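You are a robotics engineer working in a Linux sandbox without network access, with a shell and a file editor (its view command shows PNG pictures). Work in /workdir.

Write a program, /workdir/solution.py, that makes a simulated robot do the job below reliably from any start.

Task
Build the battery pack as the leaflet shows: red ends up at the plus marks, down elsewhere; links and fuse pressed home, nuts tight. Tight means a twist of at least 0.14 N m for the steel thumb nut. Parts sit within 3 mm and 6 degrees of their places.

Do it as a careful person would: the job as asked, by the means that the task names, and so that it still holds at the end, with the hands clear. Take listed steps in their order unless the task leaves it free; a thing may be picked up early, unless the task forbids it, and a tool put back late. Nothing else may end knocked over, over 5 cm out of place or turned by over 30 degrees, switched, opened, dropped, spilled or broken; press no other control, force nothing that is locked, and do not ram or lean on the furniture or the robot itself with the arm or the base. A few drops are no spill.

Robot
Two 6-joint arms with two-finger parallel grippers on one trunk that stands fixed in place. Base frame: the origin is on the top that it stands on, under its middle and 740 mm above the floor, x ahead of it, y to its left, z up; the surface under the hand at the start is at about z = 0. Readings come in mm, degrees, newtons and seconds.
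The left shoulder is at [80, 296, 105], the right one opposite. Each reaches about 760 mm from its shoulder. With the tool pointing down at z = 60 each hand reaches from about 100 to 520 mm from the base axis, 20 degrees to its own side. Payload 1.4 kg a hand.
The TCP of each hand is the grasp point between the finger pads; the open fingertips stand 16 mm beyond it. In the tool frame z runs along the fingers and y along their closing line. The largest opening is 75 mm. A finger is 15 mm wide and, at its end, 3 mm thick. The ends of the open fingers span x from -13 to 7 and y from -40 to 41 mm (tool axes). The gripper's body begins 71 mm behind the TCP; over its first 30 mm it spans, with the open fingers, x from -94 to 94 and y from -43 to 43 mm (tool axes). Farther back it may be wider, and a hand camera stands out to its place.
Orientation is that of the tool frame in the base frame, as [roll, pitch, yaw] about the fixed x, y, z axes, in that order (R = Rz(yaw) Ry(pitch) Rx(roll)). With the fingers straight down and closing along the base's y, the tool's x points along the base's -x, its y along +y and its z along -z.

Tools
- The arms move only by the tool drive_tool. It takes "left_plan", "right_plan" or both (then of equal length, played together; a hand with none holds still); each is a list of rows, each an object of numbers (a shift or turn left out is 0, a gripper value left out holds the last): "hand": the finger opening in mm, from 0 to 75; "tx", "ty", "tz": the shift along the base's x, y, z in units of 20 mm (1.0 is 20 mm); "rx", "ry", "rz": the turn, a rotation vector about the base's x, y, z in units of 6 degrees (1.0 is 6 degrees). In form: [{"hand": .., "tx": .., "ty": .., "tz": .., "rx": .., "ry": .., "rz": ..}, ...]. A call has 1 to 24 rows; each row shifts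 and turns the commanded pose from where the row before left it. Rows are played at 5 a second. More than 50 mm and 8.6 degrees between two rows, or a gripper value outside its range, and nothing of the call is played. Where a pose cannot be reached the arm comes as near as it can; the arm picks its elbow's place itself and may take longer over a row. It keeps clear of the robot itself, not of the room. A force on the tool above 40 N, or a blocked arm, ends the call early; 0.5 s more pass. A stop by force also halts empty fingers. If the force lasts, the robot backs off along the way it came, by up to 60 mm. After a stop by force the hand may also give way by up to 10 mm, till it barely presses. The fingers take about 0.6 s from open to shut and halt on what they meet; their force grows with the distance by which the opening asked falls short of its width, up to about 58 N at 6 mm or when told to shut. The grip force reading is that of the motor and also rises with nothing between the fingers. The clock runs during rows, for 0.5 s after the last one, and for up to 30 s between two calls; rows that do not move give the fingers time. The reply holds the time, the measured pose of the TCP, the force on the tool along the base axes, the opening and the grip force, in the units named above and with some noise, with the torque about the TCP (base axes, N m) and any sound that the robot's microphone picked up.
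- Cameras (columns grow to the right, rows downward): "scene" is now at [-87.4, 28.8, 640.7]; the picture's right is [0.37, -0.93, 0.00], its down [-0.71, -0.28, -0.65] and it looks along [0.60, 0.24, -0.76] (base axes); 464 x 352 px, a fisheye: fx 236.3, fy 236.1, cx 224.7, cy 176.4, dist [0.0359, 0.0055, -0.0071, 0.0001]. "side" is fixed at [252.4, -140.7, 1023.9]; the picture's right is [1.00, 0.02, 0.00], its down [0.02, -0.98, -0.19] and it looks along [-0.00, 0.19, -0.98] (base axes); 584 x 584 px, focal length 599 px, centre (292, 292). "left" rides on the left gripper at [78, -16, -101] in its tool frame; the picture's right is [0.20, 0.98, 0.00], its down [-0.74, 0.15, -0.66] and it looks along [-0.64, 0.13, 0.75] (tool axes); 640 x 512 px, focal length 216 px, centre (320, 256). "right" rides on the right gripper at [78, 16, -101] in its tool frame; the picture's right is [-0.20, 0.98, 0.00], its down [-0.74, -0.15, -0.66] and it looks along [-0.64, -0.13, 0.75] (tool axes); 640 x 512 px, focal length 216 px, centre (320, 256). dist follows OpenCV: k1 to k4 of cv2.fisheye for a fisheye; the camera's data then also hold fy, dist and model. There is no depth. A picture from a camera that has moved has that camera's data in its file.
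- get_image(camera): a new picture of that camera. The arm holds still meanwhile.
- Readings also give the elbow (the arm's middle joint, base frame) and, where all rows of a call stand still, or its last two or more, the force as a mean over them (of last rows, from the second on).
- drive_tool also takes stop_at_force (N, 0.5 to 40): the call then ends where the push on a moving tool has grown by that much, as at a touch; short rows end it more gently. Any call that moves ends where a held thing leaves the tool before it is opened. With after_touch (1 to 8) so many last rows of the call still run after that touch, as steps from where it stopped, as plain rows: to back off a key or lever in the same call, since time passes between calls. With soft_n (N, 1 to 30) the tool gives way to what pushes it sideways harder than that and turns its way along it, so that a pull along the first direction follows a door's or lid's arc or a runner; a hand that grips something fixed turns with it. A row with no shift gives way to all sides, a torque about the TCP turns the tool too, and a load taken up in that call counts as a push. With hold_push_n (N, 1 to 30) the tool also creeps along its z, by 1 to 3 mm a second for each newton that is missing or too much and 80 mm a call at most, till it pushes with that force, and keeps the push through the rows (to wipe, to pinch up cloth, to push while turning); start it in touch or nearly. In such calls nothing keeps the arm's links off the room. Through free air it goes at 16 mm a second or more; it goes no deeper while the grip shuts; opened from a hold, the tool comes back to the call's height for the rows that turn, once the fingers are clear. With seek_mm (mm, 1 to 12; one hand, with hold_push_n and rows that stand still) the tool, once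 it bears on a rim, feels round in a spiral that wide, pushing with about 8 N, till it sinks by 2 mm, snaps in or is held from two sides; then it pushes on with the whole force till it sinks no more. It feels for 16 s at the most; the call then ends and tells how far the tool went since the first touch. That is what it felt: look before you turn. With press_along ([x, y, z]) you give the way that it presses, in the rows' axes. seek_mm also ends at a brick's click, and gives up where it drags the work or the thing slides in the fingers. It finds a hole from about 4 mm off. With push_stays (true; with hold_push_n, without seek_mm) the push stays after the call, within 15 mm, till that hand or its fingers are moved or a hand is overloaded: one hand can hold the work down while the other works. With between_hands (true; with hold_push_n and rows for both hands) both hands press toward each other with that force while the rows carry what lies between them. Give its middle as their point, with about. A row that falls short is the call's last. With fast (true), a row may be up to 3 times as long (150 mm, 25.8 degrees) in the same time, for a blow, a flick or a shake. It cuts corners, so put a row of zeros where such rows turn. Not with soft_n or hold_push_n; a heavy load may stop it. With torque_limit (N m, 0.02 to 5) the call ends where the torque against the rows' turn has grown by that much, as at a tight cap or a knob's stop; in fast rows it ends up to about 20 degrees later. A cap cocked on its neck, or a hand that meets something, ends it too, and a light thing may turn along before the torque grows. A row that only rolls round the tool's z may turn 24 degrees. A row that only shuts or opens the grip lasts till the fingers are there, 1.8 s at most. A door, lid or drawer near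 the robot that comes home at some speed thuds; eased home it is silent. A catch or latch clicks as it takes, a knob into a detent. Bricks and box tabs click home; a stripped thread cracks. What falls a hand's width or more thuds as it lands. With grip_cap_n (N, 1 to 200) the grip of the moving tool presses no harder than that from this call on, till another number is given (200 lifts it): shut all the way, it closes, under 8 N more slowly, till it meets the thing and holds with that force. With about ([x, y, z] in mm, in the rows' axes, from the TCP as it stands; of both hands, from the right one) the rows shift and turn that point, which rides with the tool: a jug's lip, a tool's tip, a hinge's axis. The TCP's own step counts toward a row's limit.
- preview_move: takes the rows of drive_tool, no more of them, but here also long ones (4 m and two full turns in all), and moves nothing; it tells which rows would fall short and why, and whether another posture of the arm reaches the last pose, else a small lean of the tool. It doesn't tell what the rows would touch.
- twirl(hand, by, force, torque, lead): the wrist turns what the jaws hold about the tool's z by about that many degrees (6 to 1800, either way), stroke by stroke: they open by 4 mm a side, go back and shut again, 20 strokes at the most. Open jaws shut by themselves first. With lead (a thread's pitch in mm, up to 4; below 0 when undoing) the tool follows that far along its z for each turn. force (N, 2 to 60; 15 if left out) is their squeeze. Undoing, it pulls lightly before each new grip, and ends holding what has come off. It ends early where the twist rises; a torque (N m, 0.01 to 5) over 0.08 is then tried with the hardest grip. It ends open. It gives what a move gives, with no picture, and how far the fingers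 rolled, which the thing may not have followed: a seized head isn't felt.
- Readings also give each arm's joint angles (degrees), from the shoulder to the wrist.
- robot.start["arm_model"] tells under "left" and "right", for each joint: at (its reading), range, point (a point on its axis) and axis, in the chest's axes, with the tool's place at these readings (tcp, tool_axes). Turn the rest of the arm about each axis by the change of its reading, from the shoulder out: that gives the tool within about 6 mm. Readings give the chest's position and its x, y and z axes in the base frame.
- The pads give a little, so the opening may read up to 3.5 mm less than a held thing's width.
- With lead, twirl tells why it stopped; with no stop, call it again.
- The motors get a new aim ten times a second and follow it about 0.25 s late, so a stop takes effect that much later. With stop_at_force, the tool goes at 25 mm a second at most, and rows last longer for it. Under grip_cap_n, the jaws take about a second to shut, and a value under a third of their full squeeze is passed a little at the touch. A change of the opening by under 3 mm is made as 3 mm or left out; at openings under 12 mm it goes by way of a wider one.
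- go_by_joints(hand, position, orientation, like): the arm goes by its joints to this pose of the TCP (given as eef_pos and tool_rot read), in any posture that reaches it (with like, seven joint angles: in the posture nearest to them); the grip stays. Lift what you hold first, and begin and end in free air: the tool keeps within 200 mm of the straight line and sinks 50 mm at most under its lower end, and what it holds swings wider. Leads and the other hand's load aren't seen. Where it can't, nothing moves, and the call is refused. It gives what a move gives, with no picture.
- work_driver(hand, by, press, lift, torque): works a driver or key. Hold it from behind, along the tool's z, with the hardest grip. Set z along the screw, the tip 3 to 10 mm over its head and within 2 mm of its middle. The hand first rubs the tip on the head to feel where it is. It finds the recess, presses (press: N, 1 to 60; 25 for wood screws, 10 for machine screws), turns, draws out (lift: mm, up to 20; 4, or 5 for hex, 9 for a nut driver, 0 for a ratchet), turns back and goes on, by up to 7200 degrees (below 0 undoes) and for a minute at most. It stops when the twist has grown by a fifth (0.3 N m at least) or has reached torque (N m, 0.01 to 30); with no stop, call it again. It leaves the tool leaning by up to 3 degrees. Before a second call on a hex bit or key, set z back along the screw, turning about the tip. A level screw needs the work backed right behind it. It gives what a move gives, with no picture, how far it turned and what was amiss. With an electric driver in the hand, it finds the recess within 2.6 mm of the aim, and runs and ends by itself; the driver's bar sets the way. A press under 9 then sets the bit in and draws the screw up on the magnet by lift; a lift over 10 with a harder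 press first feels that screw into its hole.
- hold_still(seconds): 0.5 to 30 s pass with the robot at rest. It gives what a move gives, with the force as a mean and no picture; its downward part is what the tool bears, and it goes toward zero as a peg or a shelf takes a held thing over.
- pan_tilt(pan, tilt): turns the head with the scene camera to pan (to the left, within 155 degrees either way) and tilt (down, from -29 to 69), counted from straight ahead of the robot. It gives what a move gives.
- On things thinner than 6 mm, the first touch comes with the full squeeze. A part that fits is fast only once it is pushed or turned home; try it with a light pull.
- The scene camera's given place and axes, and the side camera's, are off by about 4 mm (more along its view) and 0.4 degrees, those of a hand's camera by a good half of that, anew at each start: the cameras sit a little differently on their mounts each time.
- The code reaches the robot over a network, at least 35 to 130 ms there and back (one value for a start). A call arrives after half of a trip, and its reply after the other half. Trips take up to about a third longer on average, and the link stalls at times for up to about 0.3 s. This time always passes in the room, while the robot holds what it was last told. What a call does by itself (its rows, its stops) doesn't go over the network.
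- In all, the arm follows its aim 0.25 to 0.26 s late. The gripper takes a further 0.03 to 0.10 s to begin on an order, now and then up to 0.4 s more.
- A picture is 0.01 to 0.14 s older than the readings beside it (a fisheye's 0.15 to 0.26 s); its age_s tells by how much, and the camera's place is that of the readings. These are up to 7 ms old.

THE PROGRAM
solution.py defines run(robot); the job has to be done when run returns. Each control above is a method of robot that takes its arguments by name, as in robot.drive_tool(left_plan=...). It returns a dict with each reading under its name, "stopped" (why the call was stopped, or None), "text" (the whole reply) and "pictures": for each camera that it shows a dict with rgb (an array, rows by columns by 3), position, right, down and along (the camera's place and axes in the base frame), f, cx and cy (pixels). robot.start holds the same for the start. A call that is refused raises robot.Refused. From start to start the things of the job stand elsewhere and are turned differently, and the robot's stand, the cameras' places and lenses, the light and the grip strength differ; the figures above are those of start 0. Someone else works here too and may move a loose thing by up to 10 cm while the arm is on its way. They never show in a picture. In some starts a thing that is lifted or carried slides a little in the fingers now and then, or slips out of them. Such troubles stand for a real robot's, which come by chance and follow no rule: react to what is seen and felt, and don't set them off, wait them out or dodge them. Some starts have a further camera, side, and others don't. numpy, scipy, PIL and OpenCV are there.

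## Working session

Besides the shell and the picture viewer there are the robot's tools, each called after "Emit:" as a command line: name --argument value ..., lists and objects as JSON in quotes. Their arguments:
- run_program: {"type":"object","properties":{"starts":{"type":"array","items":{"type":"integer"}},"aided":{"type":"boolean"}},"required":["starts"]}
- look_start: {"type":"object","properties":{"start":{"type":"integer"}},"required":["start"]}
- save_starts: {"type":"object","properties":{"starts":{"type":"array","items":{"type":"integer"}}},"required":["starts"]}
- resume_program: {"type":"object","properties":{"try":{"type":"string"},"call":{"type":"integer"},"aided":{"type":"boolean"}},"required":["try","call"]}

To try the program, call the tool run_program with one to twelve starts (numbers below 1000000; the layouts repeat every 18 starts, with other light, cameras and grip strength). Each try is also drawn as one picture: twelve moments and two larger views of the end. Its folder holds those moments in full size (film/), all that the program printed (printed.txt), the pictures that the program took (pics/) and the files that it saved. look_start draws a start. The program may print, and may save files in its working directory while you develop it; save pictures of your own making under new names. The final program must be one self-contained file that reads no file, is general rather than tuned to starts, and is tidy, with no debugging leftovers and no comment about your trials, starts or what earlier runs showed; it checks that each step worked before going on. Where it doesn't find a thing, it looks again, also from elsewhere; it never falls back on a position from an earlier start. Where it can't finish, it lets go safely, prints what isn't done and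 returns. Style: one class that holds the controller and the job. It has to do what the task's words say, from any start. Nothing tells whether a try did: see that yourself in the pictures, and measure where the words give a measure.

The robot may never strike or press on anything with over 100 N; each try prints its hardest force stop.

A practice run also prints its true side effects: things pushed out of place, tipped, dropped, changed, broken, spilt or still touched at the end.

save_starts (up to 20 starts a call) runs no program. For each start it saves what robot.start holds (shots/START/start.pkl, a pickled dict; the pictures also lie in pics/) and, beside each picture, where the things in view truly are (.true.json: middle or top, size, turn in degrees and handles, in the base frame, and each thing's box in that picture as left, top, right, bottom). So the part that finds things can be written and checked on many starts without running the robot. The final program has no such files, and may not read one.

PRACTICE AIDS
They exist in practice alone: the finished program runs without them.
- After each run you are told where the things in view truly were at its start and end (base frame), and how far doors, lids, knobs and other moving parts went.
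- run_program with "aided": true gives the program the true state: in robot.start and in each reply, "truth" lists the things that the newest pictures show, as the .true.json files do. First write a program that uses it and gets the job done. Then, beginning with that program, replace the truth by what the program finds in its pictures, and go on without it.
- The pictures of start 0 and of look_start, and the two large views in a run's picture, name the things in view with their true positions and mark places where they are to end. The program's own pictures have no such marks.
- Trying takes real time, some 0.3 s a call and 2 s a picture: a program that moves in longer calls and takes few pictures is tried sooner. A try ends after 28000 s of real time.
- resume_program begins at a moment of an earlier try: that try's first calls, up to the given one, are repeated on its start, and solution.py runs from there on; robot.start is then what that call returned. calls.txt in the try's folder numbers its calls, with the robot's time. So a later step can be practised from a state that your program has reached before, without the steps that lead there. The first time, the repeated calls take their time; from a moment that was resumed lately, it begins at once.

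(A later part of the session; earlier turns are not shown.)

```bash
cd /workdir && cat src/c_vision.py
```

```text
# ---------------------------------------------------------------- pictures

GAMMA = 2.2
VIVID = [CODE[name] for name in ("red", "cell", "orange", "green", "yellow", "fuse")]


def colour_table():
    """The paint that each colour stands for, in steps of 4; -1 where it stands for none."""
    colours = np.stack(np.meshgrid(*[np.arange(2, 256, 4, dtype=np.float32) / 255] * 3, indexing="ij"), -1)
    hue, purity, value = cv2.cvtColor(colours.reshape(-1, 1, 3), cv2.COLOR_RGB2HSV).reshape(-1, 3).T

    def tint(low, high, least_purity, least_value):
        return ((hue - low) % 360 < high - low) & (purity > least_purity) & (value > least_value)

    rules = {"black": (value < 0.19) & (purity * value < 0.03 + 0.2 * value) | (value < 0.15) & (hue > 175), "red": tint(-15, 14, 0.35, 0.24),
             "orange": tint(14, 37, 0.42, 0.26), "yellow": tint(37, 70, 0.5, 0.25), "green": tint(110, 175, 0.4, 0.12),
             "fuse": tint(209, 240, 0.69, 0.4) | tint(214, 240, 0.45, 0.58), "cell": tint(185, 203.5, 0.56, 0.24),
             "mat": tint(180, 240, 0.27, 0), "white": (purity < 0.27) & (value > 0.71), "plate": purity < 0.27}
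    return np.select(list(rules.values()), [CODE[name] for name in rules], -1).astype(np.int8).reshape(64, 64, 64)


COLOUR_TABLE = colour_table()


def classify(colours):
    steps = np.clip(colours / 4, 0, 63).astype(int)
    return COLOUR_TABLE[steps[..., 0], steps[..., 1], steps[..., 2]]


def make_view(picture, frame):
    """A picture with its camera; the frame has x to the right, y down and z along the view."""
    return SimpleNamespace(image=picture["rgb"].astype(np.float32), frame=frame, gain=np.ones(3),
                           f=picture["f"], centre=np.array([picture["cx"], picture["cy"]]) - 0.5,
                           bend=picture.get("dist") if picture.get("model") == "fisheye" else None, own=[])


def camera_frame(picture):
    return pose(picture["position"], axes(picture["along"], picture["right"]))


def fisheye_radius(view, angle):
    return angle * (1 + sum(k * angle ** (2 * i + 2) for i, k in enumerate(view.bend)))


def pixels(view, points):
    """Pixel places of world points; far outside the picture for what lies behind."""
    local = (points - view.frame[:3, 3]) @ view.frame[:3, :3]
    if view.bend is None:
        scale = 1 / np.maximum(local[..., 2], 1e-3)
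    else:
        off = np.maximum(np.hypot(local[..., 0], local[..., 1]), 1e-6)
        scale = fisheye_radius(view, np.arctan2(off, local[..., 2])) / off
    return view.centre + view.f * local[..., :2] * scale[..., None]


def rays_of(view, places):
    flat = (np.asarray(places, float) - view.centre) / view.f
    if view.bend is not None:
        radius = np.maximum(np.linalg.norm(flat, axis=-1, keepdims=True), 1e-6)
        angle = radius
        for _ in range(5):
            angle = angle * radius / fisheye_radius(view, angle)
        flat = flat * np.tan(np.minimum(angle, 1.5)) / radius
    return unit(np.concatenate([flat, np.ones_like(flat[..., :1])], -1)) @ view.frame[:3, :3].T


def on_level(view, places, height):
    """World points at this height that the pixels show."""
    rays, eye = rays_of(view, places), view.frame[:3, 3]
    return eye + rays * ((height - eye[2]) / np.minimum(rays[..., 2], -1e-3))[..., None]


def in_picture(view, places, border=3):
    size = np.array(view.image.shape[1::-1])
    return ((places > border) & (places < size - 1 - border)).all(-1)


def sample(image, places):
    places = np.clip(places, -10, 2000).astype(np.float32)
    rows = places.reshape(-1, places.shape[-2], 2)
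    found = cv2.remap(image, rows[..., 0], rows[..., 1], cv2.INTER_LINEAR, borderMode=cv2.BORDER_REPLICATE)
    return found.reshape(places.shape[:-1] + image.shape[2:])


def body_edges(form, frame, eye):
    """Edge points of a body, with its rods' outlines as seen from the eye; their directions and paints."""
    points, along, owner = [form.points], [form.along], [form.owner]
    local = apply(inverse(frame), eye)
    for k in np.flatnonzero(form.round & form.bulky):
        low, high = form.low[k], form.high[k]
        centre, radius = (low + high)[:2] / 2, (high[0] - low[0]) / 2
        away = local[:2] - centre
        if not form.solids[k].edges or np.hypot(*away) < 1.2 * radius or high[2] - low[2] < 3:
            continue
        z = np.linspace(low[2] + 1, high[2] - 1, int((high[2] - low[2]) / form.step) + 1)
        for side in (-1, 1):
            a = np.arctan2(away[1], away[0]) + side * np.arccos(radius / np.hypot(*away))
            points.append(np.c_[np.tile(centre + radius * np.array([np.cos(a), np.sin(a)]), (len(z), 1)), z])
            along.append(np.tile(UP, (len(z), 1)))
            owner.append(np.full(len(z), k))
    return apply(frame, np.vstack(points)), np.vstack(along) @ frame[:3, :3].T, form.paint[np.concatenate(owner)]


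def seen_edges(view, bodies, others):
    """The edges of the bodies that the view should show, with the paints on both sides."""
    eye = view.frame[:3, 3]
    found = [body_edges(form, frame, eye) for form, frame in bodies]
    points, along, own = (np.concatenate(column) for column in zip(*found))
    body = np.concatenate([np.full(len(f[0]), k) for k, f in enumerate(found)])
    at = pixels(view, points)
    run = pixels(view, points + 0.2 * along) - at
    length = np.linalg.norm(run, axis=1) * 5 * np.linalg.norm(points - eye, axis=1) / view.f
    keep = in_picture(view, at, 5) & (length > 0.15)
    points, at, run, body, own = (x[keep] for x in (points, at, run, body, own))
    normal = unit(run[:, ::-1] * (1, -1))
    everything = list(bodies) + list(others) + view.own
    steps = np.array([0.0, -1.0, 1.0, -2.5, 2.5])
    reach, paint, which = (x.reshape(5, -1) for x in trace(
        everything, eye, rays_of(view, at + steps[:, None, None] * normal).reshape(-1, 3)))
    depth = np.linalg.norm(points - eye, axis=1)
    hand = which >= len(bodies) + len(others)
    keep = (reach[0] > depth - 0.6) & (paint[1] != paint[2]) & ~(hand & (reach < depth + 3)).any(0)
    keep &= (reach[1:3] > depth - 12).all(0) & (which[1:3] == body).any(0)
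    keep &= np.linalg.norm(PALETTE[paint[2]] - PALETTE[paint[1]], axis=1) > 30
    clean = (paint[1] == paint[3]) & (paint[2] == paint[4])
    facing = np.where((which[1] == body) & ((paint[1] == own) | (paint[2] != own) | (which[2] != body)), 1, -1)
    return SimpleNamespace(points=points[keep], normal=normal[keep], before=paint[1][keep], after=paint[2][keep],
                           clean=clean[keep], facing=facing[keep])


def edge_strength(image, view, edges, at, gap):
    """How like the expected change of paint the picture is across these places: 0 to 1."""
    before, after = (sample(image, at + s * gap * edges.normal) / view.gain for s in (-1, 1))
    want = PALETTE[edges.after] - PALETTE[edges.before]
    change = after - before
    share = (change * want).sum(-1) / (want ** 2).sum(-1)
    agreement = share * np.linalg.norm(want, axis=-1) / (np.linalg.norm(change, axis=-1) + 4)
    return np.clip(2 * share, 0, 1) * np.clip(agreement, 0, 1) ** 2


def measure_edges(view, edges, at, span):
    """Offsets in pixels from these places to the edges in the picture, and their weights.

    A vivid paint is known by its hue, whatever lies beside it; steel mirrors its surroundings, so
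    any contrast counts there; elsewhere the colour has to change as the two paints say.
    """
    steps = np.arange(-span - 1.5, span + 1.6, 0.5)
    line = at[:, None] + steps[:, None] * edges.normal[:, None]
    beside = 0.7 * edges.normal[:, None, ::-1] * (1, -1)
    colours = (sample(view.image, line + beside) + sample(view.image, line - beside)) / (2 * view.gain)
    want = PALETTE[edges.after] - PALETTE[edges.before]
    size = np.linalg.norm(want, axis=1)[:, None]
    change = (colours[:, 4:] + colours[:, 3:-1] - colours[:, 1:-3] - colours[:, :-4]) / 2
    wide = colours[:, 6:] - colours[:, :-6]
    slope = np.einsum("nkc,nc->nk", change, want) / size ** 2
    likeness = np.clip(np.einsum("nkc,nc->nk", wide, want) / size / (np.linalg.norm(wide, axis=2) + 4), 0, 1) ** 2
    own = np.where(edges.facing > 0, edges.before, edges.after)
    vivid = np.isin(own, VIVID)
    shiny = (own == CODE["steel"]) & (edges.before + edges.after - own != CODE["black"])
    if vivid.any() or shiny.any():
        inside = (classify(colours) == own[:, None]).astype(float)
        drop = (inside[:, :-6] + inside[:, 1:-5] - inside[:, 6:] - inside[:, 5:-1]) * edges.facing[:, None]
        likeness[vivid], likeness[shiny] = np.clip(drop[vivid], 0.6 * likeness[vivid] ** 2, 1), 0.45
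        slope[vivid | shiny] = np.linalg.norm(change[vivid | shiny], axis=2) / 110
    inner = slope[:, 1:-1]
    peak = (inner >= slope[:, :-2]) & (inner > slope[:, 2:])
    nearness = np.exp(-0.5 * (steps[3:-3] / (0.8 * span)) ** 2)
    merit = peak * np.sqrt(np.clip(inner, 0, 0.8)) * likeness * nearness
    best, row = merit.argmax(1), np.arange(len(at))
    weight = (merit[row, best] > 0) * np.clip(4 * inner[row, best] - 0.3, 0, 1) * likeness[row, best]
    # The lens blurs light, not picture values: the edge itself is placed in linear light.
    window = colours[row[:, None], np.clip(best[:, None] + np.arange(-1, 8), 0, len(steps) - 1)]
    light = (np.maximum(window, 0) / 100) ** GAMMA
    rise = np.diff(np.einsum("nkc,nc->nk", light, light[:, -2] - light[:, 1]), axis=1)
    rise = np.maximum(rise - 0.3 * rise.max(1, keepdims=True), 0) + 1e-9
    offset = steps[3:-3][best] + rise @ np.arange(-1.75, 2, 0.5) / rise.sum(1)
    return offset, weight * np.clip(size[:, 0] / 90, 0.3, 1) * np.where(edges.clean, 1, 0.3)


def steady_gain(gain, earlier):
    """A picture's colour gain with the cast that its camera usually has."""
    cast = np.median([other / other[1] for other in earlier], axis=0)
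    return cast * np.mean(gain / cast)


def balance(view, edges):
    """Sets the picture's colour gain from the plate beside its edges."""
    at = pixels(view, edges.points)
    found = [sample(view.image, at[side == CODE["plate"]] + 4 * s * edges.normal[side == CODE["plate"]])
             for s, side in ((-1, edges.before), (1, edges.after)) if (side == CODE["plate"]).sum() > 15]
    if found:
        view.gain = np.maximum(np.percentile(np.vstack(found), 60, axis=0) / PAINT["plate"], 0.2)


def edge_slopes(view, edges, points, frame):
    """How far each edge moves across itself, in pixels, per mm and degree that the frame moves."""
    at = pixels(view, points)
    push = np.stack([((pixels(view, points + 0.1 * frame[:3, k]) - at) * edges.normal).sum(1) * 10
                     for k in range(3)], 1)
    return at, np.hstack([push, np.radians(np.cross(apply(inverse(frame), points), push))])


def align(views, bodies, others, frame, cover, spans):
    """Moves a frame that carries the bodies until their edges lie on those in the views.

    The covariance gives the doubt in the frame's six freedoms, in its own axes. The result holds
    the new frame, its covariance and the share of the expected edges that was found.
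    """
    prior = inverse(cover)
    now, known, score, count = frame, prior, 0.0, 0
    for span in spans:
        carry = now @ inverse(frame)
        placed = [(form, carry @ place) for form, place in bodies]
        rows = []
        for view in views:
            edges = seen_edges(view, placed, others)
            if len(edges.points):
                at, slopes = edge_slopes(view, edges, edges.points, now)
                rows.append((slopes, *measure_edges(view, edges, at, span), np.where(edges.clean, 1, 0.3)))
        if not rows:
            break
        slopes, offset, weight, due = (np.concatenate(column) for column in zip(*rows))
        drift, step = twist(inverse(frame) @ now), np.zeros(6)
        for scale in np.geomspace(0.7 * span, max(0.45, 0.15 * span), 6):
            left = offset - slopes @ step
            trust = weight / (1 + (left / scale) ** 2) ** 2 / (1.5 * scale) ** 2
            known = prior + (slopes.T * trust) @ slopes
            step = np.linalg.solve(known, slopes.T @ (trust * offset) - prior @ drift)
        now = now @ untwist(step)
        good = np.clip(4 * weight, 0, 1) * np.exp(-0.5 * ((offset - slopes @ step) / 0.8) ** 2)
        score, count = (good * due).sum() / due.sum(), due.sum()
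    return SimpleNamespace(frame=now, cover=inverse(known), score=score, count=count)


def best_shift(view, bodies, others, frame, steps, blur):
    """The frame moved by the one of these twists that best lays the bodies' edges on the picture."""
    edges = seen_edges(view, bodies, others)
    if len(edges.points) < 5:
        return frame
    few = np.linspace(0, len(edges.points) - 1, min(350, len(edges.points))).astype(int)
    edges = SimpleNamespace(**{name: value[few] for name, value in vars(edges).items()})
    local = apply(inverse(frame), edges.points)
    turns = Rotation.from_rotvec(steps[:, 3:], degrees=True).as_matrix()
    at = pixels(view, apply(frame, np.einsum("hij,nj->hni", turns, local) + steps[:, None, :3]))
    strength = edge_strength(cv2.GaussianBlur(view.image, (0, 0), 0.5 * blur), view, edges, at, blur)
    return frame @ untwist(steps[strength.mean(1).argmax()])


def grid(*ranges):
    """All twists with each freedom in (-limit, limit); a range is (limit, count) or 0."""
    return np.array(list(itertools.product(*[np.linspace(-r[0], r[0], r[1]) if r else [0.0] for r in ranges])))


def fixture_in(view, landmarks):
    """Searches a wide view, given in the base frame, for the fixture standing on the table."""
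    frame, table = shift(320), [(TABLE, shift(320))]
    for steps, blur in ((grid((120, 21), (270, 46), 0, 0, 0, (8, 5)), 2.5), (grid((10, 7), (10, 7), 0, 0, 0, (3, 7)), 1.5)):
        frame = best_shift(view, [(form, frame) for form, _ in landmarks], table, frame, steps, blur)
    bodies = [(form, frame) for form, _ in landmarks]
    balance(view, seen_edges(view, bodies, table))
    found = align([view], bodies, table, frame, doubt(8, 8, 6, 0.5, 0.5, 3), (3, 2, 2))
    found.frame = pose(found.frame[:3, 3] * (1, 1, 0), axes(UP, found.frame[:3, 0]))
    return found


def register(view, tool, mount, riders, landmarks, others, cover):
    """The pose of a hand's tool at which the landmarks lie where its camera's view shows them."""
    riders = [(form, inverse(tool) @ frame) for form, frame in riders]

    def put(frame):
        view.frame, view.own = frame @ mount, [(form, frame @ place) for form, place in riders]
        return frame

    def undo(frame, apparent):
        return put(frame @ inverse(apparent) @ frame)

    spread = np.sqrt(np.diag(cover))
    blur = spread[:3].max() + 4 * spread[3:].max()
    gain = view.gain
    for search in (True,) if blur > 6 else (False, True):
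        now = put(tool)
        if search:
            now = undo(now, best_shift(view, landmarks, others, now, grid(0, 0, 0, (10, 17), (10, 17), (7.5, 7)), 4))
            now = undo(now, best_shift(view, landmarks, others, now, grid((8, 5), (8, 5), (10, 3), *[(2, 3)] * 3), 3))
        balance(view, seen_edges(view, landmarks, others))
        found = align([view], landmarks, others, now, doubt(10, 4) if search else 3 * cover,
                      (8, 6, 4, 3, 2, 2) if search else (5, 3, 2) if blur > 2.5 else (3, 2))
        found.frame = undo(now, found.frame)
        miss = twist(inverse(tool) @ found.frame)
        found.sure = found.score > 0.5 and found.count > 50 and miss @ np.linalg.solve(cover, miss) < 120
        if found.sure:
            return found
        view.gain = gain
        if found.count < 120:
            break
    return SimpleNamespace(frame=put(tool), cover=cover, sure=False, score=found.score, count=found.count)


FINGER_LEVELS = [-25, -18, -12, -5, 2, 8, 13, 16]
FINGER_OUTER = ([6.2, 6.4, 6.1, 6.0, 6.0, 6.0, 6.3, 4.5], [12.6, 9.4, 7.5, 6.3, 5.1, 4.0, 2.9, 2.8])
FINGER_INNER = ([-38, -31, -27.8, -22.2, -15.8, -10.3, -6.4, -0.7], [0, 0, 0.8, 0.3, 0, 0, 0.1, 0.3])


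def finger_edges(view, width):
    """The outline of both fingers in a view whose frame is the camera's pose in the tool frame."""
    points, along, outward = [], [], []
    for side in (-1, 1):
        for (x, y), out, last in [(FINGER_OUTER, 1, -24)] + [(FINGER_INNER, -1, -8)] * (width > 40):
            z = np.arange(14.5, last, -1.2)
            line = np.c_[np.interp(z, FINGER_LEVELS, x), side * (width / 2 + np.interp(z, FINGER_LEVELS, y)), z]
            points, along = points + [line], along + [np.gradient(line, axis=0)]
            outward.append(np.tile((0, side * out, 0), (len(z), 1)))
        points.append(np.tile((FINGER_OUTER[0][-1], side * (width / 2 + 0.7), TIP), (4, 1)))
        along, outward = along + [np.tile((0, 1, 0), (4, 1))], outward + [np.tile(UP, (4, 1))]
    points, along, outward = np.vstack(points), np.vstack(along), np.vstack(outward)
    at = pixels(view, points)
    normal = unit((pixels(view, points + 0.2 * along) - at)[:, ::-1] * (1, -1))
    normal *= np.sign(((pixels(view, points + 0.3 * outward) - at) * normal).sum(1))[:, None]
    every = np.ones(len(at), int)
    return SimpleNamespace(points=points, normal=normal, before=CODE["hand"] * every, after=CODE["plate"] * every,
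                           clean=every > 0, facing=every)


def fit_mount(views, mount):
    """The camera's pose in the tool frame at which the fingers lie where its views show them."""
    for span in (9, 7, 5, 4, 3, 2, 2):
        known, pull = np.eye(3), np.zeros(3)
        for view in views:
            view = SimpleNamespace(**{**vars(view), "frame": mount})
            edges = finger_edges(view, view.width)
            at, slopes = edge_slopes(view, edges, edges.points, np.eye(4))
            offset, weight = measure_edges(view, edges, at, span)
            weighted = slopes[:, :3].T * weight / (1 + (offset / (0.4 * span)) ** 2) ** 2
            known, pull = known + weighted @ slopes[:, :3], pull + weighted @ offset
        mount = moved(mount, -np.linalg.solve(known, pull))
    return mount
```

```bash
cd /workdir && cat src/c2_find.py src/d_grips.py
```

```text
# ---------------------------------------------------------------- finding parts

WORK_LOW, WORK_HIGH = np.array([-390.0, -560, 0]), np.array([300.0, 580, 125])
LEVELS = (0.0, PLATE_TOP, 18.0, 22.0)
SIDEWAYS, UPSIDE_DOWN, UPRIGHT = spin(x=90), spin(x=180), np.eye(4)
LEANING = [spin(x=52), spin(x=130), spin(y=28) @ SIDEWAYS, spin(y=-28) @ SIDEWAYS]


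def looks(paint, anchor, size, rests, slack):
    """How a kind is searched for: the paint, place and size of a telling blob, and its ways to lie.

    A part that seems within slack degrees of lying flat is also tried flat.
    """
    return SimpleNamespace(paint=paint, anchor=np.array(anchor, float), size=size, rests=rests, slack=slack)


LOOKS = {"holder": looks("white", (0, 0, 6), (35, 150), [UPRIGHT], 8),
         "board": looks("green", (0, 0, 2), (20, 120), [UPRIGHT, spin(y=25), spin(y=-25)], 8),
         "cell": looks("red", (0, 0, 60), (5, 26), [UPRIGHT, SIDEWAYS, UPSIDE_DOWN], 15),
         "link": looks("orange", (0, 0, 4), (9, 45), [SIDEWAYS, UPSIDE_DOWN, UPRIGHT] + LEANING, 15),
         "fuse": looks("fuse", (0, 0, 4), (6, 24), [SIDEWAYS, UPSIDE_DOWN] + LEANING, 20),
         "spacer": looks("black", (0, 0, 7), (7, 20), [UPRIGHT, SIDEWAYS], 25),
         "nut": looks("steel", (0, 0, 9), (7, 26), [UPRIGHT, SIDEWAYS, UPSIDE_DOWN], 20)}


def middle_of(form):
    return (form.least + form.most) / 2


def ways_to_lie(kind, step):
    upright_rod = [SHAPES[kind].round.all() and abs(rest[2, 2]) > 0.99 for rest in LOOKS[kind].rests]
    return np.array([spin(z=heading) @ rest for rest, any_heading in zip(LOOKS[kind].rests, upright_rod)
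                     for heading in ([0] if any_heading else range(0, 360, step))])


def paint_map(view):
    """The paint of each pixel; the view also gets the slope of its brightness."""
    if not hasattr(view, "paints"):
        colours = view.image / view.gain.astype(np.float32)
        view.paints = classify(colours)
        level = cv2.GaussianBlur(np.log(colours[..., 0] + colours[..., 1] + 30), (0, 0), 0.9)
        view.slope = np.dstack(np.gradient(level)[::-1])
    return view.paints


def corners(solid):
    if not solid.round:
        return np.array(list(itertools.product(*zip(solid.low, solid.high))))
    ring = np.exp(2j * np.pi * np.arange(10) / 10) * (solid.high[0] - solid.low[0]) / 1.92
    middle = (solid.low + solid.high) / 2
    return np.vstack([np.c_[middle[0] + ring.real, middle[1] + ring.imag, np.full(10, z)]
                      for z in (solid.low[2], solid.high[2])])


def known_map(view, bodies, paint):
    """Where the bodies cover the view: their range in each pixel, and the pixels that may have this paint."""
    reach, explained = np.full(view.image.shape[:2], 1e5, np.float32), np.zeros(view.image.shape[:2], np.uint8)
    kin = {"black": ("black", "pit", "shade", "hand", "fins", "white", "green"), "white": ("white", "paper"),
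           "steel": tuple(PAINT), "red": ("red", "orange"), "orange": ("red", "orange")}.get(paint, (paint,))
    eye, drawn = view.frame[:3, 3], []
    for form, frame in bodies:
        for solid in form.solids:
            points = apply(frame, corners(solid))
            if ((points - eye) @ view.frame[:3, 2]).min() > 8:
                hull = cv2.convexHull(np.round(pixels(view, points)).astype(np.int32))
                drawn.append((np.linalg.norm(points.mean(0) - eye), hull, solid.paint))
    for distance, hull, own in sorted(drawn, key=lambda entry: -entry[0]):
        cv2.fillConvexPoly(reach, hull, float(distance))
        if own in kin:
            cv2.fillConvexPoly(explained, hull, 1)
    return reach, cv2.dilate(explained, np.ones((5, 5) if paint == "steel" else (3, 3))) > 0


def steel_map(view):
    """Pixels that may show steel: grey ones on the mat and uneven ones on the smooth plate."""
    places = np.dstack(np.meshgrid(*map(np.arange, view.image.shape[1::-1])))
    plate, inner, outer = FIXTURE[0], True, False
    for height in (0, PLATE_TOP):
        off = (np.abs(on_level(view, places, height) - middle_of(plate)) - (plate.most - plate.least) / 2)[..., :2].max(2)
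        inner, outer = (off < -3) & inner | (height == 0), (off < 2.5) | outer
    grey = np.isin(paint_map(view), [CODE["plate"], CODE["white"]])
    return grey & np.where(inner, np.linalg.norm(view.slope, axis=2) > 0.028, ~outer)


def evidence(view, bodies, paint):
    """The blobs of a paint that no known body explains, as a map and as a list of centres and sizes."""
    reach, explained = known_map(view, bodies + view.own, paint)
    mask = ((steel_map(view) if paint == "steel" else paint_map(view) == CODE[paint]) & ~explained).astype(np.uint8)
    if paint in ("steel", "green", "white"):
        mask = cv2.morphologyEx(mask, cv2.MORPH_CLOSE, np.ones((7, 7)))
    outlines = [line for line in cv2.findContours(mask, cv2.RETR_EXTERNAL, cv2.CHAIN_APPROX_SIMPLE)[0]
                if cv2.contourArea(line) > 4]
    filled = cv2.drawContours(np.zeros_like(mask), outlines, -1, 1, cv2.FILLED)
    moments = [cv2.moments(line) for line in outlines]
    return SimpleNamespace(view=view, reach=reach, explained=explained, gaps={},
                           depth=cv2.distanceTransform(filled, cv2.DIST_L2, 3),
                           blobs=[(m["m10"] / m["m00"], m["m01"] / m["m00"], m["m00"] ** 0.5 + 1) for m in moments])


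def lookup(proof, points):
    """Rows and columns of world points in a view, and whether the view should show them."""
    view = proof.view
    at = pixels(view, points)
    shown = in_picture(view, at, 1)
    column, row = np.moveaxis(np.where(shown[..., None], np.round(at), 0).astype(int), -1, 0)
    return row, column, shown & (proof.reach[row, column] > np.linalg.norm(points - view.frame[:3, 3], axis=-1) - 6)


def seeds(kind, proofs, free):
    """Places, best first, at which the rays through a kind's blobs meet in several views."""
    top = 32 if kind == "nut" else WORK_HIGH[2]
    heights, lines, (least, most) = np.arange(2.0, top, 2), [], LOOKS[kind].size
    for proof in proofs:
        view = proof.view
        for x, y, size in proof.blobs:
            line = on_level(view, np.tile((x, y), (len(heights), 1)), heights)
            depth = (line - view.frame[:3, 3]) @ view.frame[:3, 2]
            fits = (size * depth > least * view.f) & (size * depth < 1.4 * most * view.f)
            fits &= ((line > WORK_LOW) & (line < WORK_HIGH)).all(1)
            if fits.any():
                lines.append(np.where(fits[:, None], line, 1e4))
    if not lines:
        return
    lines = np.array(lines)
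    votes, hits, chances = np.zeros((3,) + lines.shape[:2])
    for proof in proofs:
        row, column, shown = lookup(proof, lines)
        depth = proof.depth[row, column]
        weight = shown * np.minimum(1, 250 / np.linalg.norm(lines - proof.view.frame[:3, 3], axis=2)) ** 3
        hits, chances = hits + shown * (depth > 0), chances + weight
        votes += weight * np.where(depth > 0, 1 + 0.08 * np.minimum(depth, 6), np.where(proof.explained[row, column], 0, -0.7))
    votes = np.where((hits >= 2) & (lines[..., 0] < 5e3), votes / (chances + 1), -9)
    best, found = votes.argmax(1), []
    for k in np.argsort(-votes.max(1)):
        point = lines[k, best[k]]
        if votes[k, best[k]] > 0.15 and all(np.linalg.norm(point - other) > 0.45 * most for other in found) and free(point):
            found.append(point)
            yield point


@functools.lru_cache(maxsize=None)
def probes(kind):
    """Points just under the skin of a kind, for each paint by which it is known."""
    form, found = SHAPES[kind], {}
    inset = form.points - np.clip(form.points - ((form.low + form.high) / 2)[form.owner], -0.5, 0.5)
    for paint in {form.paint[0], *np.intersect1d(form.paint, VIVID)}:
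        points = inset[(form.paint[form.owner] == paint) & form.bulky[form.owner]]
        found[paint] = points[np.random.default_rng(0).permutation(len(points))[:48 if paint == form.paint[0] else 12]]
    return found


def agreement(kind, proofs, frames, reach):
    """For each pose of a part, how near to its paints (within about reach mm) the views show it: 0 to 1.

    Of two poses that lie within the paint, the one that fills more of it counts for more.
    """
    merits, area = [], 0.0
    for paint, points in probes(kind).items():
        points, main = apply(frames, points), paint == SHAPES[kind].paint[0]
        for proof in proofs:
            view = proof.view
            if paint not in proof.gaps:
                alike = np.isin(view.paints, list(probes(kind)) if main else paint)
                proof.gaps[paint] = cv2.distanceTransform((~alike).astype(np.uint8), cv2.DIST_L2, 3)
            row, column, shown = lookup(proof, points)
            way = frames[0, :3, 3] - view.frame[:3, 3]
            gap = proof.gaps[paint][row, column] * np.linalg.norm(way) / view.f
            merits.append(np.where(shown, 1 / (1 + gap / reach), 0.65))
            if main:
                across = (points - points.mean(1, keepdims=True)) @ axes(way, (1, 0.1, 0))[:, :2]
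                area = area + np.sqrt(np.linalg.det(across.transpose(0, 2, 1) @ across))
    return np.hstack(merits).mean(1) * (area / area.max()) ** (0 if SHAPES[kind].round.all() else 0.25)


def set_down(form, frame, count=1):
    """The pose raised or lowered so that the part stands on the nearest levels of the workplace."""
    lowest = apply(frame, form.points)[:, 2].min() - 0.15
    return [moved(frame, (0, 0, level - lowest)) for level in sorted(LEVELS, key=lambda level: abs(level - lowest))[:count]]


def poses_by_paint(kind, seed, proofs, flat, random):
    """Likely poses of a coloured part: its ways to lie at the seed are jostled, and the best live on."""
    form = SHAPES[kind]
    middle, size = pose(middle_of(form)), np.max(form.most - form.least)
    frames = pose(seed) @ ways_to_lie(kind, 15) @ pose(-LOOKS[kind].anchor)
    if flat:
        frames = np.array([low for frame in frames if np.abs(frame[2, :3]).max() > 0.99 for low in set_down(form, frame, 2)])
    frames = frames @ middle
    spread = np.array([2 + 0.15 * size, 2 + 0.15 * size, 0, 0, 0, 8] if flat else [2 + 0.1 * size] * 2 + [3, 8, 8, 8])
    for scale, survivors in zip(np.geomspace(1, 0.1, 9), (36, 24, 16, 12, 10, 8, 8, 6, 6)):
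        count = 800 // len(frames) + 1
        moves = scale * spread * random.normal(size=(count, 6)) * (random.random((count, 6)) < 0.6)
        moves[0] = 0
        tries = np.repeat(frames[:, None], count, 1)
        tries[..., :3, :3] = Rotation.from_rotvec(moves[:, 3:], degrees=True).as_matrix() @ tries[..., :3, :3]
        tries[..., :3, 3] += moves[:, :3]
        merit = agreement(kind, proofs, tries.reshape(-1, 4, 4) @ inverse(middle), 0.5 + 0.05 * scale * size)
        merit, kept = merit.reshape(len(frames), -1), []
        for k in np.argsort(-merit.max(1)):
            frame = tries[k, merit[k].argmax()]
            alike = [abs(frame[2, 3] - other[2, 3]) < 3.5 and apart(frame, other)[1] < 22 for other in kept]
            if len(kept) < survivors and not any(alike) and merit[k].max() > merit.max() - 0.3 * scale - 0.08:
                kept.append(frame)
        frames = np.array(kept)
    return list(frames @ inverse(middle)) if merit.max() > 0.45 else []


def poses_by_edges(kind, seed, views, others):
    """Likely poses of a steel part: where, lying flat near the seed, its edges meet most contrast."""
    form, steps, found = SHAPES[kind], grid((7.5, 11), (7.5, 11), 0), []
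    level = PLATE_TOP if distance_to(FIXTURE[0], np.array([[seed[0], seed[1], 8.0]]))[0] < 0 else 0.0
    for way in ways_to_lie(kind, 24):
        frame = set_down(form, pose((seed[0], seed[1], level + 8)) @ way @ pose(-LOOKS[kind].anchor))[0]
        contrast = []
        for view in views:
            edges = seen_edges(view, [(form, frame)], others)
            if len(edges.points):
                slope = sample(view.slope, pixels(view, edges.points + steps[:, None]))
                contrast.append(np.minimum(np.abs((slope * edges.normal).sum(2)), 0.07))
        if contrast:
            merit = np.hstack(contrast).mean(1)
            found.append((merit.max(), moved(frame, steps[merit.argmax()])))
    return [frame for merit, frame in sorted(found, key=lambda entry: -entry[0])[:3] if merit > 0.02]


def overlap(kind, frame, views, others):
    """How well the part's paints and those in the views cover each other: 0 to 1."""
    form = SHAPES[kind]
    counts = {paint: np.zeros(2) for paint in probes(kind)}
    for view in views:
        at = pixels(view, apply(frame, form.points))
        margin = 0.12 * np.ptp(at, axis=0).max() + 1
        low, high = np.maximum(at.min(0) - margin, 0), np.minimum(at.max(0) + margin, np.array(view.image.shape[1::-1]) - 1)
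        if (high - low).min() < 3:
            continue
        step = int(np.sqrt(np.prod(high - low) / 1500)) + 1
        places = np.dstack(np.meshgrid(*[np.arange(int(a), int(b), step) for a, b in zip(low, high)])).reshape(-1, 2)
        _, due, which = trace([(form, frame)] + others + view.own, view.frame[:3, 3], rays_of(view, places))
        seen, weight = paint_map(view)[places[:, 1], places[:, 0]], min(1, 500 / len(places))
        for paint in counts:
            steel = paint == CODE["steel"]
            own, shown = (which == 0) & (due == paint), np.isin(seen, [CODE["plate"], CODE["white"]] if steel else paint)
            stray = shown & (due != paint) & (due == CODE["mat"] if steel else PALETTE[due].sum(1) > 200)
            counts[paint] += weight * np.array([(own & shown).sum(), own.sum() + 0.5 * stray.sum()])
    return np.mean([hit / (total + 3) for hit, total in counts.values()])


def views_of(point, radius, views, bodies, count):
    """The views that best show a ball about a point: near, whole, unhidden and from different sides."""
    ranked, ball = [], point + radius * np.vstack([np.zeros(3), np.eye(3)[:2], -np.eye(3)[:2]])
    for view in views:
        ways = ball - view.frame[:3, 3]
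        ranges, inside = np.linalg.norm(ways, axis=1), in_picture(view, pixels(view, ball), 5)
        if inside[0]:
            shown = inside & (trace(bodies + view.own, view.frame[:3, 3], unit(ways))[0] > ranges - 12 - radius / 2)
            cost = (ways[0] @ view.frame[:3, 2] + 2 * ranges[0]) * (3 - 2 * shown.mean() + 0.3 * (not view.sure))
            ranked += [[cost, unit(ways[0]), view]] * bool(shown.any())
    chosen = []
    while ranked and len(chosen) < count:
        _, way, view = ranked.pop(int(np.argmin([entry[0] for entry in ranked])))
        chosen.append(view)
        for entry in ranked:
            entry[0] *= 1 + 0.6 * np.exp(-np.sum((entry[1] - way) ** 2) / 0.3 ** 2)
    return chosen


def level_doubt(frame, across, height, tilt, heading):
    """Covariance, in a body's own axes, of doubts that are given in the world's."""
    return carry_cover(doubt(across, across, height, tilt, tilt, heading), pose(rotation=frame[:3, :3]))


def laid_flat(kind, frame):
    """The pose made level, if the part is near to resting on a level surface; else None."""
    form = SHAPES[kind]
    for rest in LOOKS[kind].rests:
        up = rest[2, :3] * (np.sign(rest[2, :3] @ frame[2, :3]) if abs(rest[2, 2]) < 0.01 or kind == "spacer" else 1)
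        if form.round.all() and abs(rest[2, 2]) < 0.01:
            up = unit(frame[2, :3] * (1, 1, 0))
        if np.abs(rest[2, :3]).max() > 0.99 and up @ frame[2, :3] > np.cos(np.radians(LOOKS[kind].slack)):
            middle, lean = apply(frame, middle_of(form)), np.cross(frame[:3, :3] @ up, UP)
            level = pose(middle, turn(unit(lean) * np.degrees(np.arcsin(np.linalg.norm(lean))))) @ pose(-middle) @ frame
            flat = set_down(form, level)[0]
            return flat if apart(flat, level)[0] < 5 else None
    return None


def fit_resting(kind, frame, views, others, spans, flat):
    """Fits a part that lies about to the views: flat on a level, or else in any pose."""
    form = SHAPES[kind]
    cover = level_doubt(frame, 4, 0.15, 0.15, 8) if flat else doubt(4, 8)
    found = align(views, [(form, frame)], others, frame, cover, spans)
    found.flat, found.overlap = flat, overlap(kind, found.frame, views, others)
    found.merit = (found.score + found.overlap) / 2 + 0.03 * flat
    return found


def best_fit(kind, frames, views, others, spans, allowed):
    """The best of the fits from these poses, each also tried flat; None if there is none."""
    form, fits = SHAPES[kind], []
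    for frame in frames:
        fits.append(fit_resting(kind, frame, views, others, spans, False))
        flat = laid_flat(kind, frame if np.abs(frame[2, :3]).max() > 0.9999 else fits[-1].frame)
        if flat is not None:
            fits.append(fit_resting(kind, flat, views, others, spans[1:], True))
    fits = [fit for fit in fits if fit.count > 25 and fit.overlap > 0.33 and allowed(apply(fit.frame, middle_of(form)))
            and -2.5 < clearance(apply(fit.frame, form.points)[None], np.zeros(len(form.points)), others)[0] < 9]
    return max(fits, key=lambda fit: fit.merit, default=None)


def search(kind, views, bodies, others, free, wanted, random):
    """Up to so many parts of a kind, beside the known bodies, that the views show."""
    proofs, form, found = [evidence(view, bodies, LOOKS[kind].paint) for view in views], SHAPES[kind], []

    def vacant(point):
        return free(point) and all(distance_to(form, apply(inverse(fit.frame), [point]))[0] > 3 for fit in found)

    for seed in itertools.islice(seeds(kind, proofs, vacant), wanted + 10):
        known = others + [(form, fit.frame) for fit in found]
        best = views_of(seed, min(35, np.max(form.most - form.least) / 2), views, known, 4)
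        if len(best) < 2:
            continue
        near, fit = [proof for proof in proofs if id(proof.view) in map(id, best)], None
        if kind == "nut":
            fit = best_fit(kind, poses_by_edges(kind, seed, best[:3], known), best, known, (3, 2, 2), vacant)
        for flat in (True, False):
            if kind != "nut" and (fit is None or fit.merit < 0.85):
                frames = poses_by_paint(kind, seed, near, flat, random)
                frames = sorted(frames, key=lambda frame: -overlap(kind, frame, best[:3], known))[:2]
                frames += [frame @ spin(z=180) for frame in frames[:1] if kind == "board"]
                other = best_fit(kind, frames, best, known, (5, 4, 3, 2, 2), vacant)
                fit = other if fit is None or other is not None and other.merit > fit.merit else fit
        DEBUG(kind, seed, fit)
        if fit is not None and fit.merit > {"nut": 0.66, "spacer": 0.55}.get(kind, 0.45):
            found.append(fit)
        if sum(fit.merit > 0.7 for fit in found) >= wanted:
            break
    return sorted(found, key=lambda fit: -fit.merit)[:wanted]


def DEBUG(*a):
    pass


def leaflet_in(views):
    """The pose of the leaflet's stand, from the line where its paper meets the mat; None if unseen."""
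    x, y = np.meshgrid(np.arange(136.0, 216, 2), np.arange(-300.0, 301, 10))
    points, paper = np.stack([x, y, 0 * x], -1), np.zeros(x.shape)
    for view in views:
        at = pixels(view, points)
        shown = in_picture(view, at)
        seen = paint_map(view)[tuple(np.where(shown[..., None], np.round(at), 0).astype(int)[..., ::-1].transpose(2, 0, 1))]
        paper += shown * (np.isin(seen, [CODE["white"], CODE["plate"]]) * 1.0 - (seen == CODE["mat"]))
    paper = np.clip(paper, -2, 2)
    tries = [(foot, slope, middle) for foot in range(142, 205, 2) for slope in np.linspace(-0.12, 0.12, 17)
             for middle in range(-80, 81, 10)]
    merit = [(paper * (np.abs(y - middle) < 210) * (x > foot - slope * (y - middle))).sum() for foot, slope, middle in tries]
    foot, slope, middle = tries[int(np.argmax(merit))]
    return shift(foot - 1, middle) @ spin(z=np.degrees(slope)) @ spin(y=14) if max(merit) > 300 else None


# ---------------------------------------------------------------- ways to hold parts and to put them down

# Each hold: the axis along which the fingers close, the middle and half size of the zone that they
# pinch, and how much it is disliked.
HOLDS = {"cell": [((0, 1, 0), (0, 0, z), (3, 9, 9.5), cost) for z, cost in ((10, 0), (32, 0.2), (53, 0))],
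         "holder": [((1, 0, 0), (0, 0, 4), (30, 8, 4), 0)],
         "link": [((1, 0, 0), (0, 0, 5), (23.8, 6, 4.7), 0), ((0, 1, 0), (0, 0, 5), (6, 6.4, 4.7), 0)]
         + [((0, 0, side), (15, 0, 5), (6, 6, 5), 0.6) for side in (-1, 1)],
         "spacer": [((0, 1, 0), (0, 0, 9), (2.5, 5.5, 5), 0)],
         "board": [((1, 0, 0), (0, 0, 8), (12.6, 8, 5), 0), ((0, 1, 0), (0, 0, 8), (8, 14.6, 5), 1)],
         "nut": [((0, 1, 0), (0, 0, 9.5), (3, 9.5, 4.5), 0)],
         "fuse": [((1, 0, 0), (0, 0, 6), (9.3, 2.7, 5), 0), ((0, 1, 0), (0, 0, 6), (6, 2.7, 5), 0)]
         + [((0, 0, side), (0, 0, 2), (5, 2.2, 9.2), 1) for side in (-1, 1)]}
GRIP_ANGLES = [angle for angle in range(0, 360, 5) if angle % 10 == 0 or 30 < angle % 90 < 60]
LOWEST_TIP = {"board": 4.0, "spacer": 3.5, "nut": 4.0}
# How a kind may be put down, and by how many degrees it may still lean when it is let go.
RELAY_RESTS = {"cell": [(SIDEWAYS, 0), (UPRIGHT, 0)], "link": [(SIDEWAYS, 20)], "fuse": [(SIDEWAYS, 0)],
               "nut": [(UPRIGHT, 20), (SIDEWAYS, 20)], "spacer": [(UPRIGHT, 20)]}
PAD = np.array([(x, 0, z) for z in np.arange(-9.5, TIP) for x in np.arange(5.5, finger_back(z), -1)])
PAD_MIDDLE = np.array([0.0, 0.0, 6.0])
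PICK_GAP, RELEASE_GAP, HOVER, RELAY_COST = 9.0, 6.0, 32.0, 3.0


@functools.lru_cache(maxsize=None)
def symmetries(kind):
    turns = [spin(z=angle) for angle in range(0, 360, 15 if SHAPES[kind].round.all() else 180 + 180 * (kind == "board"))]
    return np.array(turns + [shift(z=14) @ UPSIDE_DOWN @ each for each in turns if kind == "spacer"])


@functools.lru_cache(maxsize=None)
def grips(kind):
    """The ways to grip a kind: the tool's pose in the part's frame, the width and a cost."""
    form, found = SHAPES[kind], []
    balls, radii = gripper_balls("left", 0)
    tips = balls[:, 2] > -25
    for (closing, middle, half, cost), angle in itertools.product(HOLDS[kind], GRIP_ANGLES):
        across = np.abs(closing) < 1
        for side in (1, -1) if kind == "board" else (1,):
            way = turn(np.multiply(closing, angle)) @ (-UP if across[2] else np.eye(3)[1])
            rotation = axes(way, np.cross(np.multiply(closing, side), way))
            at = middle - rotation @ PAD_MIDDLE
            for down in np.vstack([np.eye(3)[across], -np.eye(3)[across]]):
                floor = -LOWEST_TIP.get(kind, 1.3) if down[2] < 0 else (form.points @ down).max() - 1.3
                if down @ way > 0.45:
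                    at = at - down * max(0, ((at + balls[tips] @ rotation.T) @ down + radii[tips]).max() - floor)
            tool, width = pose(at, rotation), 2 * abs(np.dot(closing, half))
            share = (np.abs(apply(tool, PAD) - middle) <= half).all(1).sum() / np.prod(2 * np.array(half)[across])
            jaws, sizes = gripper_balls("left", round(width + RELEASE_GAP))
            if share > 0.3 and clearance(apply(tool, jaws)[None], sizes, [(form, np.eye(4))])[0] > 0:
                found.append(SimpleNamespace(tool=tool, width=width, cost=cost + 0.5 / share, middle=np.array(middle, float)))
    return found


def squared_up(kind, frame):
    """A round part's pose, rolled about its own axis so that its x axis is level."""
    if not SHAPES[kind].round.all():
        return frame
    return pose(frame[:3, 3], axes(frame[:3, 2], np.cross(UP, frame[:3, 2]) if abs(frame[2, 2]) < 0.99 else (1, 0, 0)))


@functools.lru_cache(maxsize=None)
def relay_poses(kind):
    """Poses in which a part may be put down in order to grip it anew.

    A part that is let go leaning falls into the pose that "falls" names.
    """
    form, plate, frames, falls = SHAPES[kind], FIXTURE[0], [], []
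    fixed = [(other, np.eye(4)) for other in [base_shape(PLUS_LAYOUT)] + FIXTURE[1:] + FITTINGS]
    spots = grid((165, 12), (330, 23), 0) - (75, 0, 0)
    for rest, lean in RELAY_RESTS.get(kind, [(UPRIGHT, 0)]):
        for heading in range(0, 360, 20):
            flat, leaning = (spin(z=heading) @ spin(x=angle) @ rest @ pose(-middle_of(form)) for angle in (0, lean))
            flat, leaning = (moved(frame, (0, 0, -apply(frame, form.points)[:, 2].min())) for frame in (flat, leaning))
            if heading == 0 or not (form.round.all() and rest is UPRIGHT):
                points = spots[:, None] + apply(flat, form.points[::len(form.points) // 40])
                off = (np.abs(points - middle_of(plate)) - (plate.most - plate.least) / 2)[..., :2].max(2)
                lifts = np.where(off.max(1) < -10, PLATE_TOP, 0)[:, None] * UP
                free = clearance(points + lifts[:, None], np.zeros(points.shape[1]), fixed) > 12
                places = (spots + lifts)[free & ((off.max(1) < -10) | (off.min(1) > 14))]
                indices = list(range(len(frames), len(frames) + len(places)))
                frames, falls = frames + [moved(flat, at) for at in places], falls + indices
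            if lean:
                frames, falls = frames + [moved(leaning, at) for at in places], falls + indices
    return SimpleNamespace(frames=np.array(frames), falls=np.array(falls))


def floor_gap(tools):
    """How far the corners of the gripper's body and its camera stay above the plate and the mat."""
    gaps = []
    for *centre, radius in ((-90, -42, -57, 6.5), (-90, 42, -57, 6.5), (86, -27, -112, 23), (86, 27, -112, 23)):
        points = (tools @ [*centre, 1])[:, :3]
        gaps.append(np.minimum(points[:, 2], distance_to(FIXTURE[0], points)) - radius)
    return np.min(gaps, axis=0)
```

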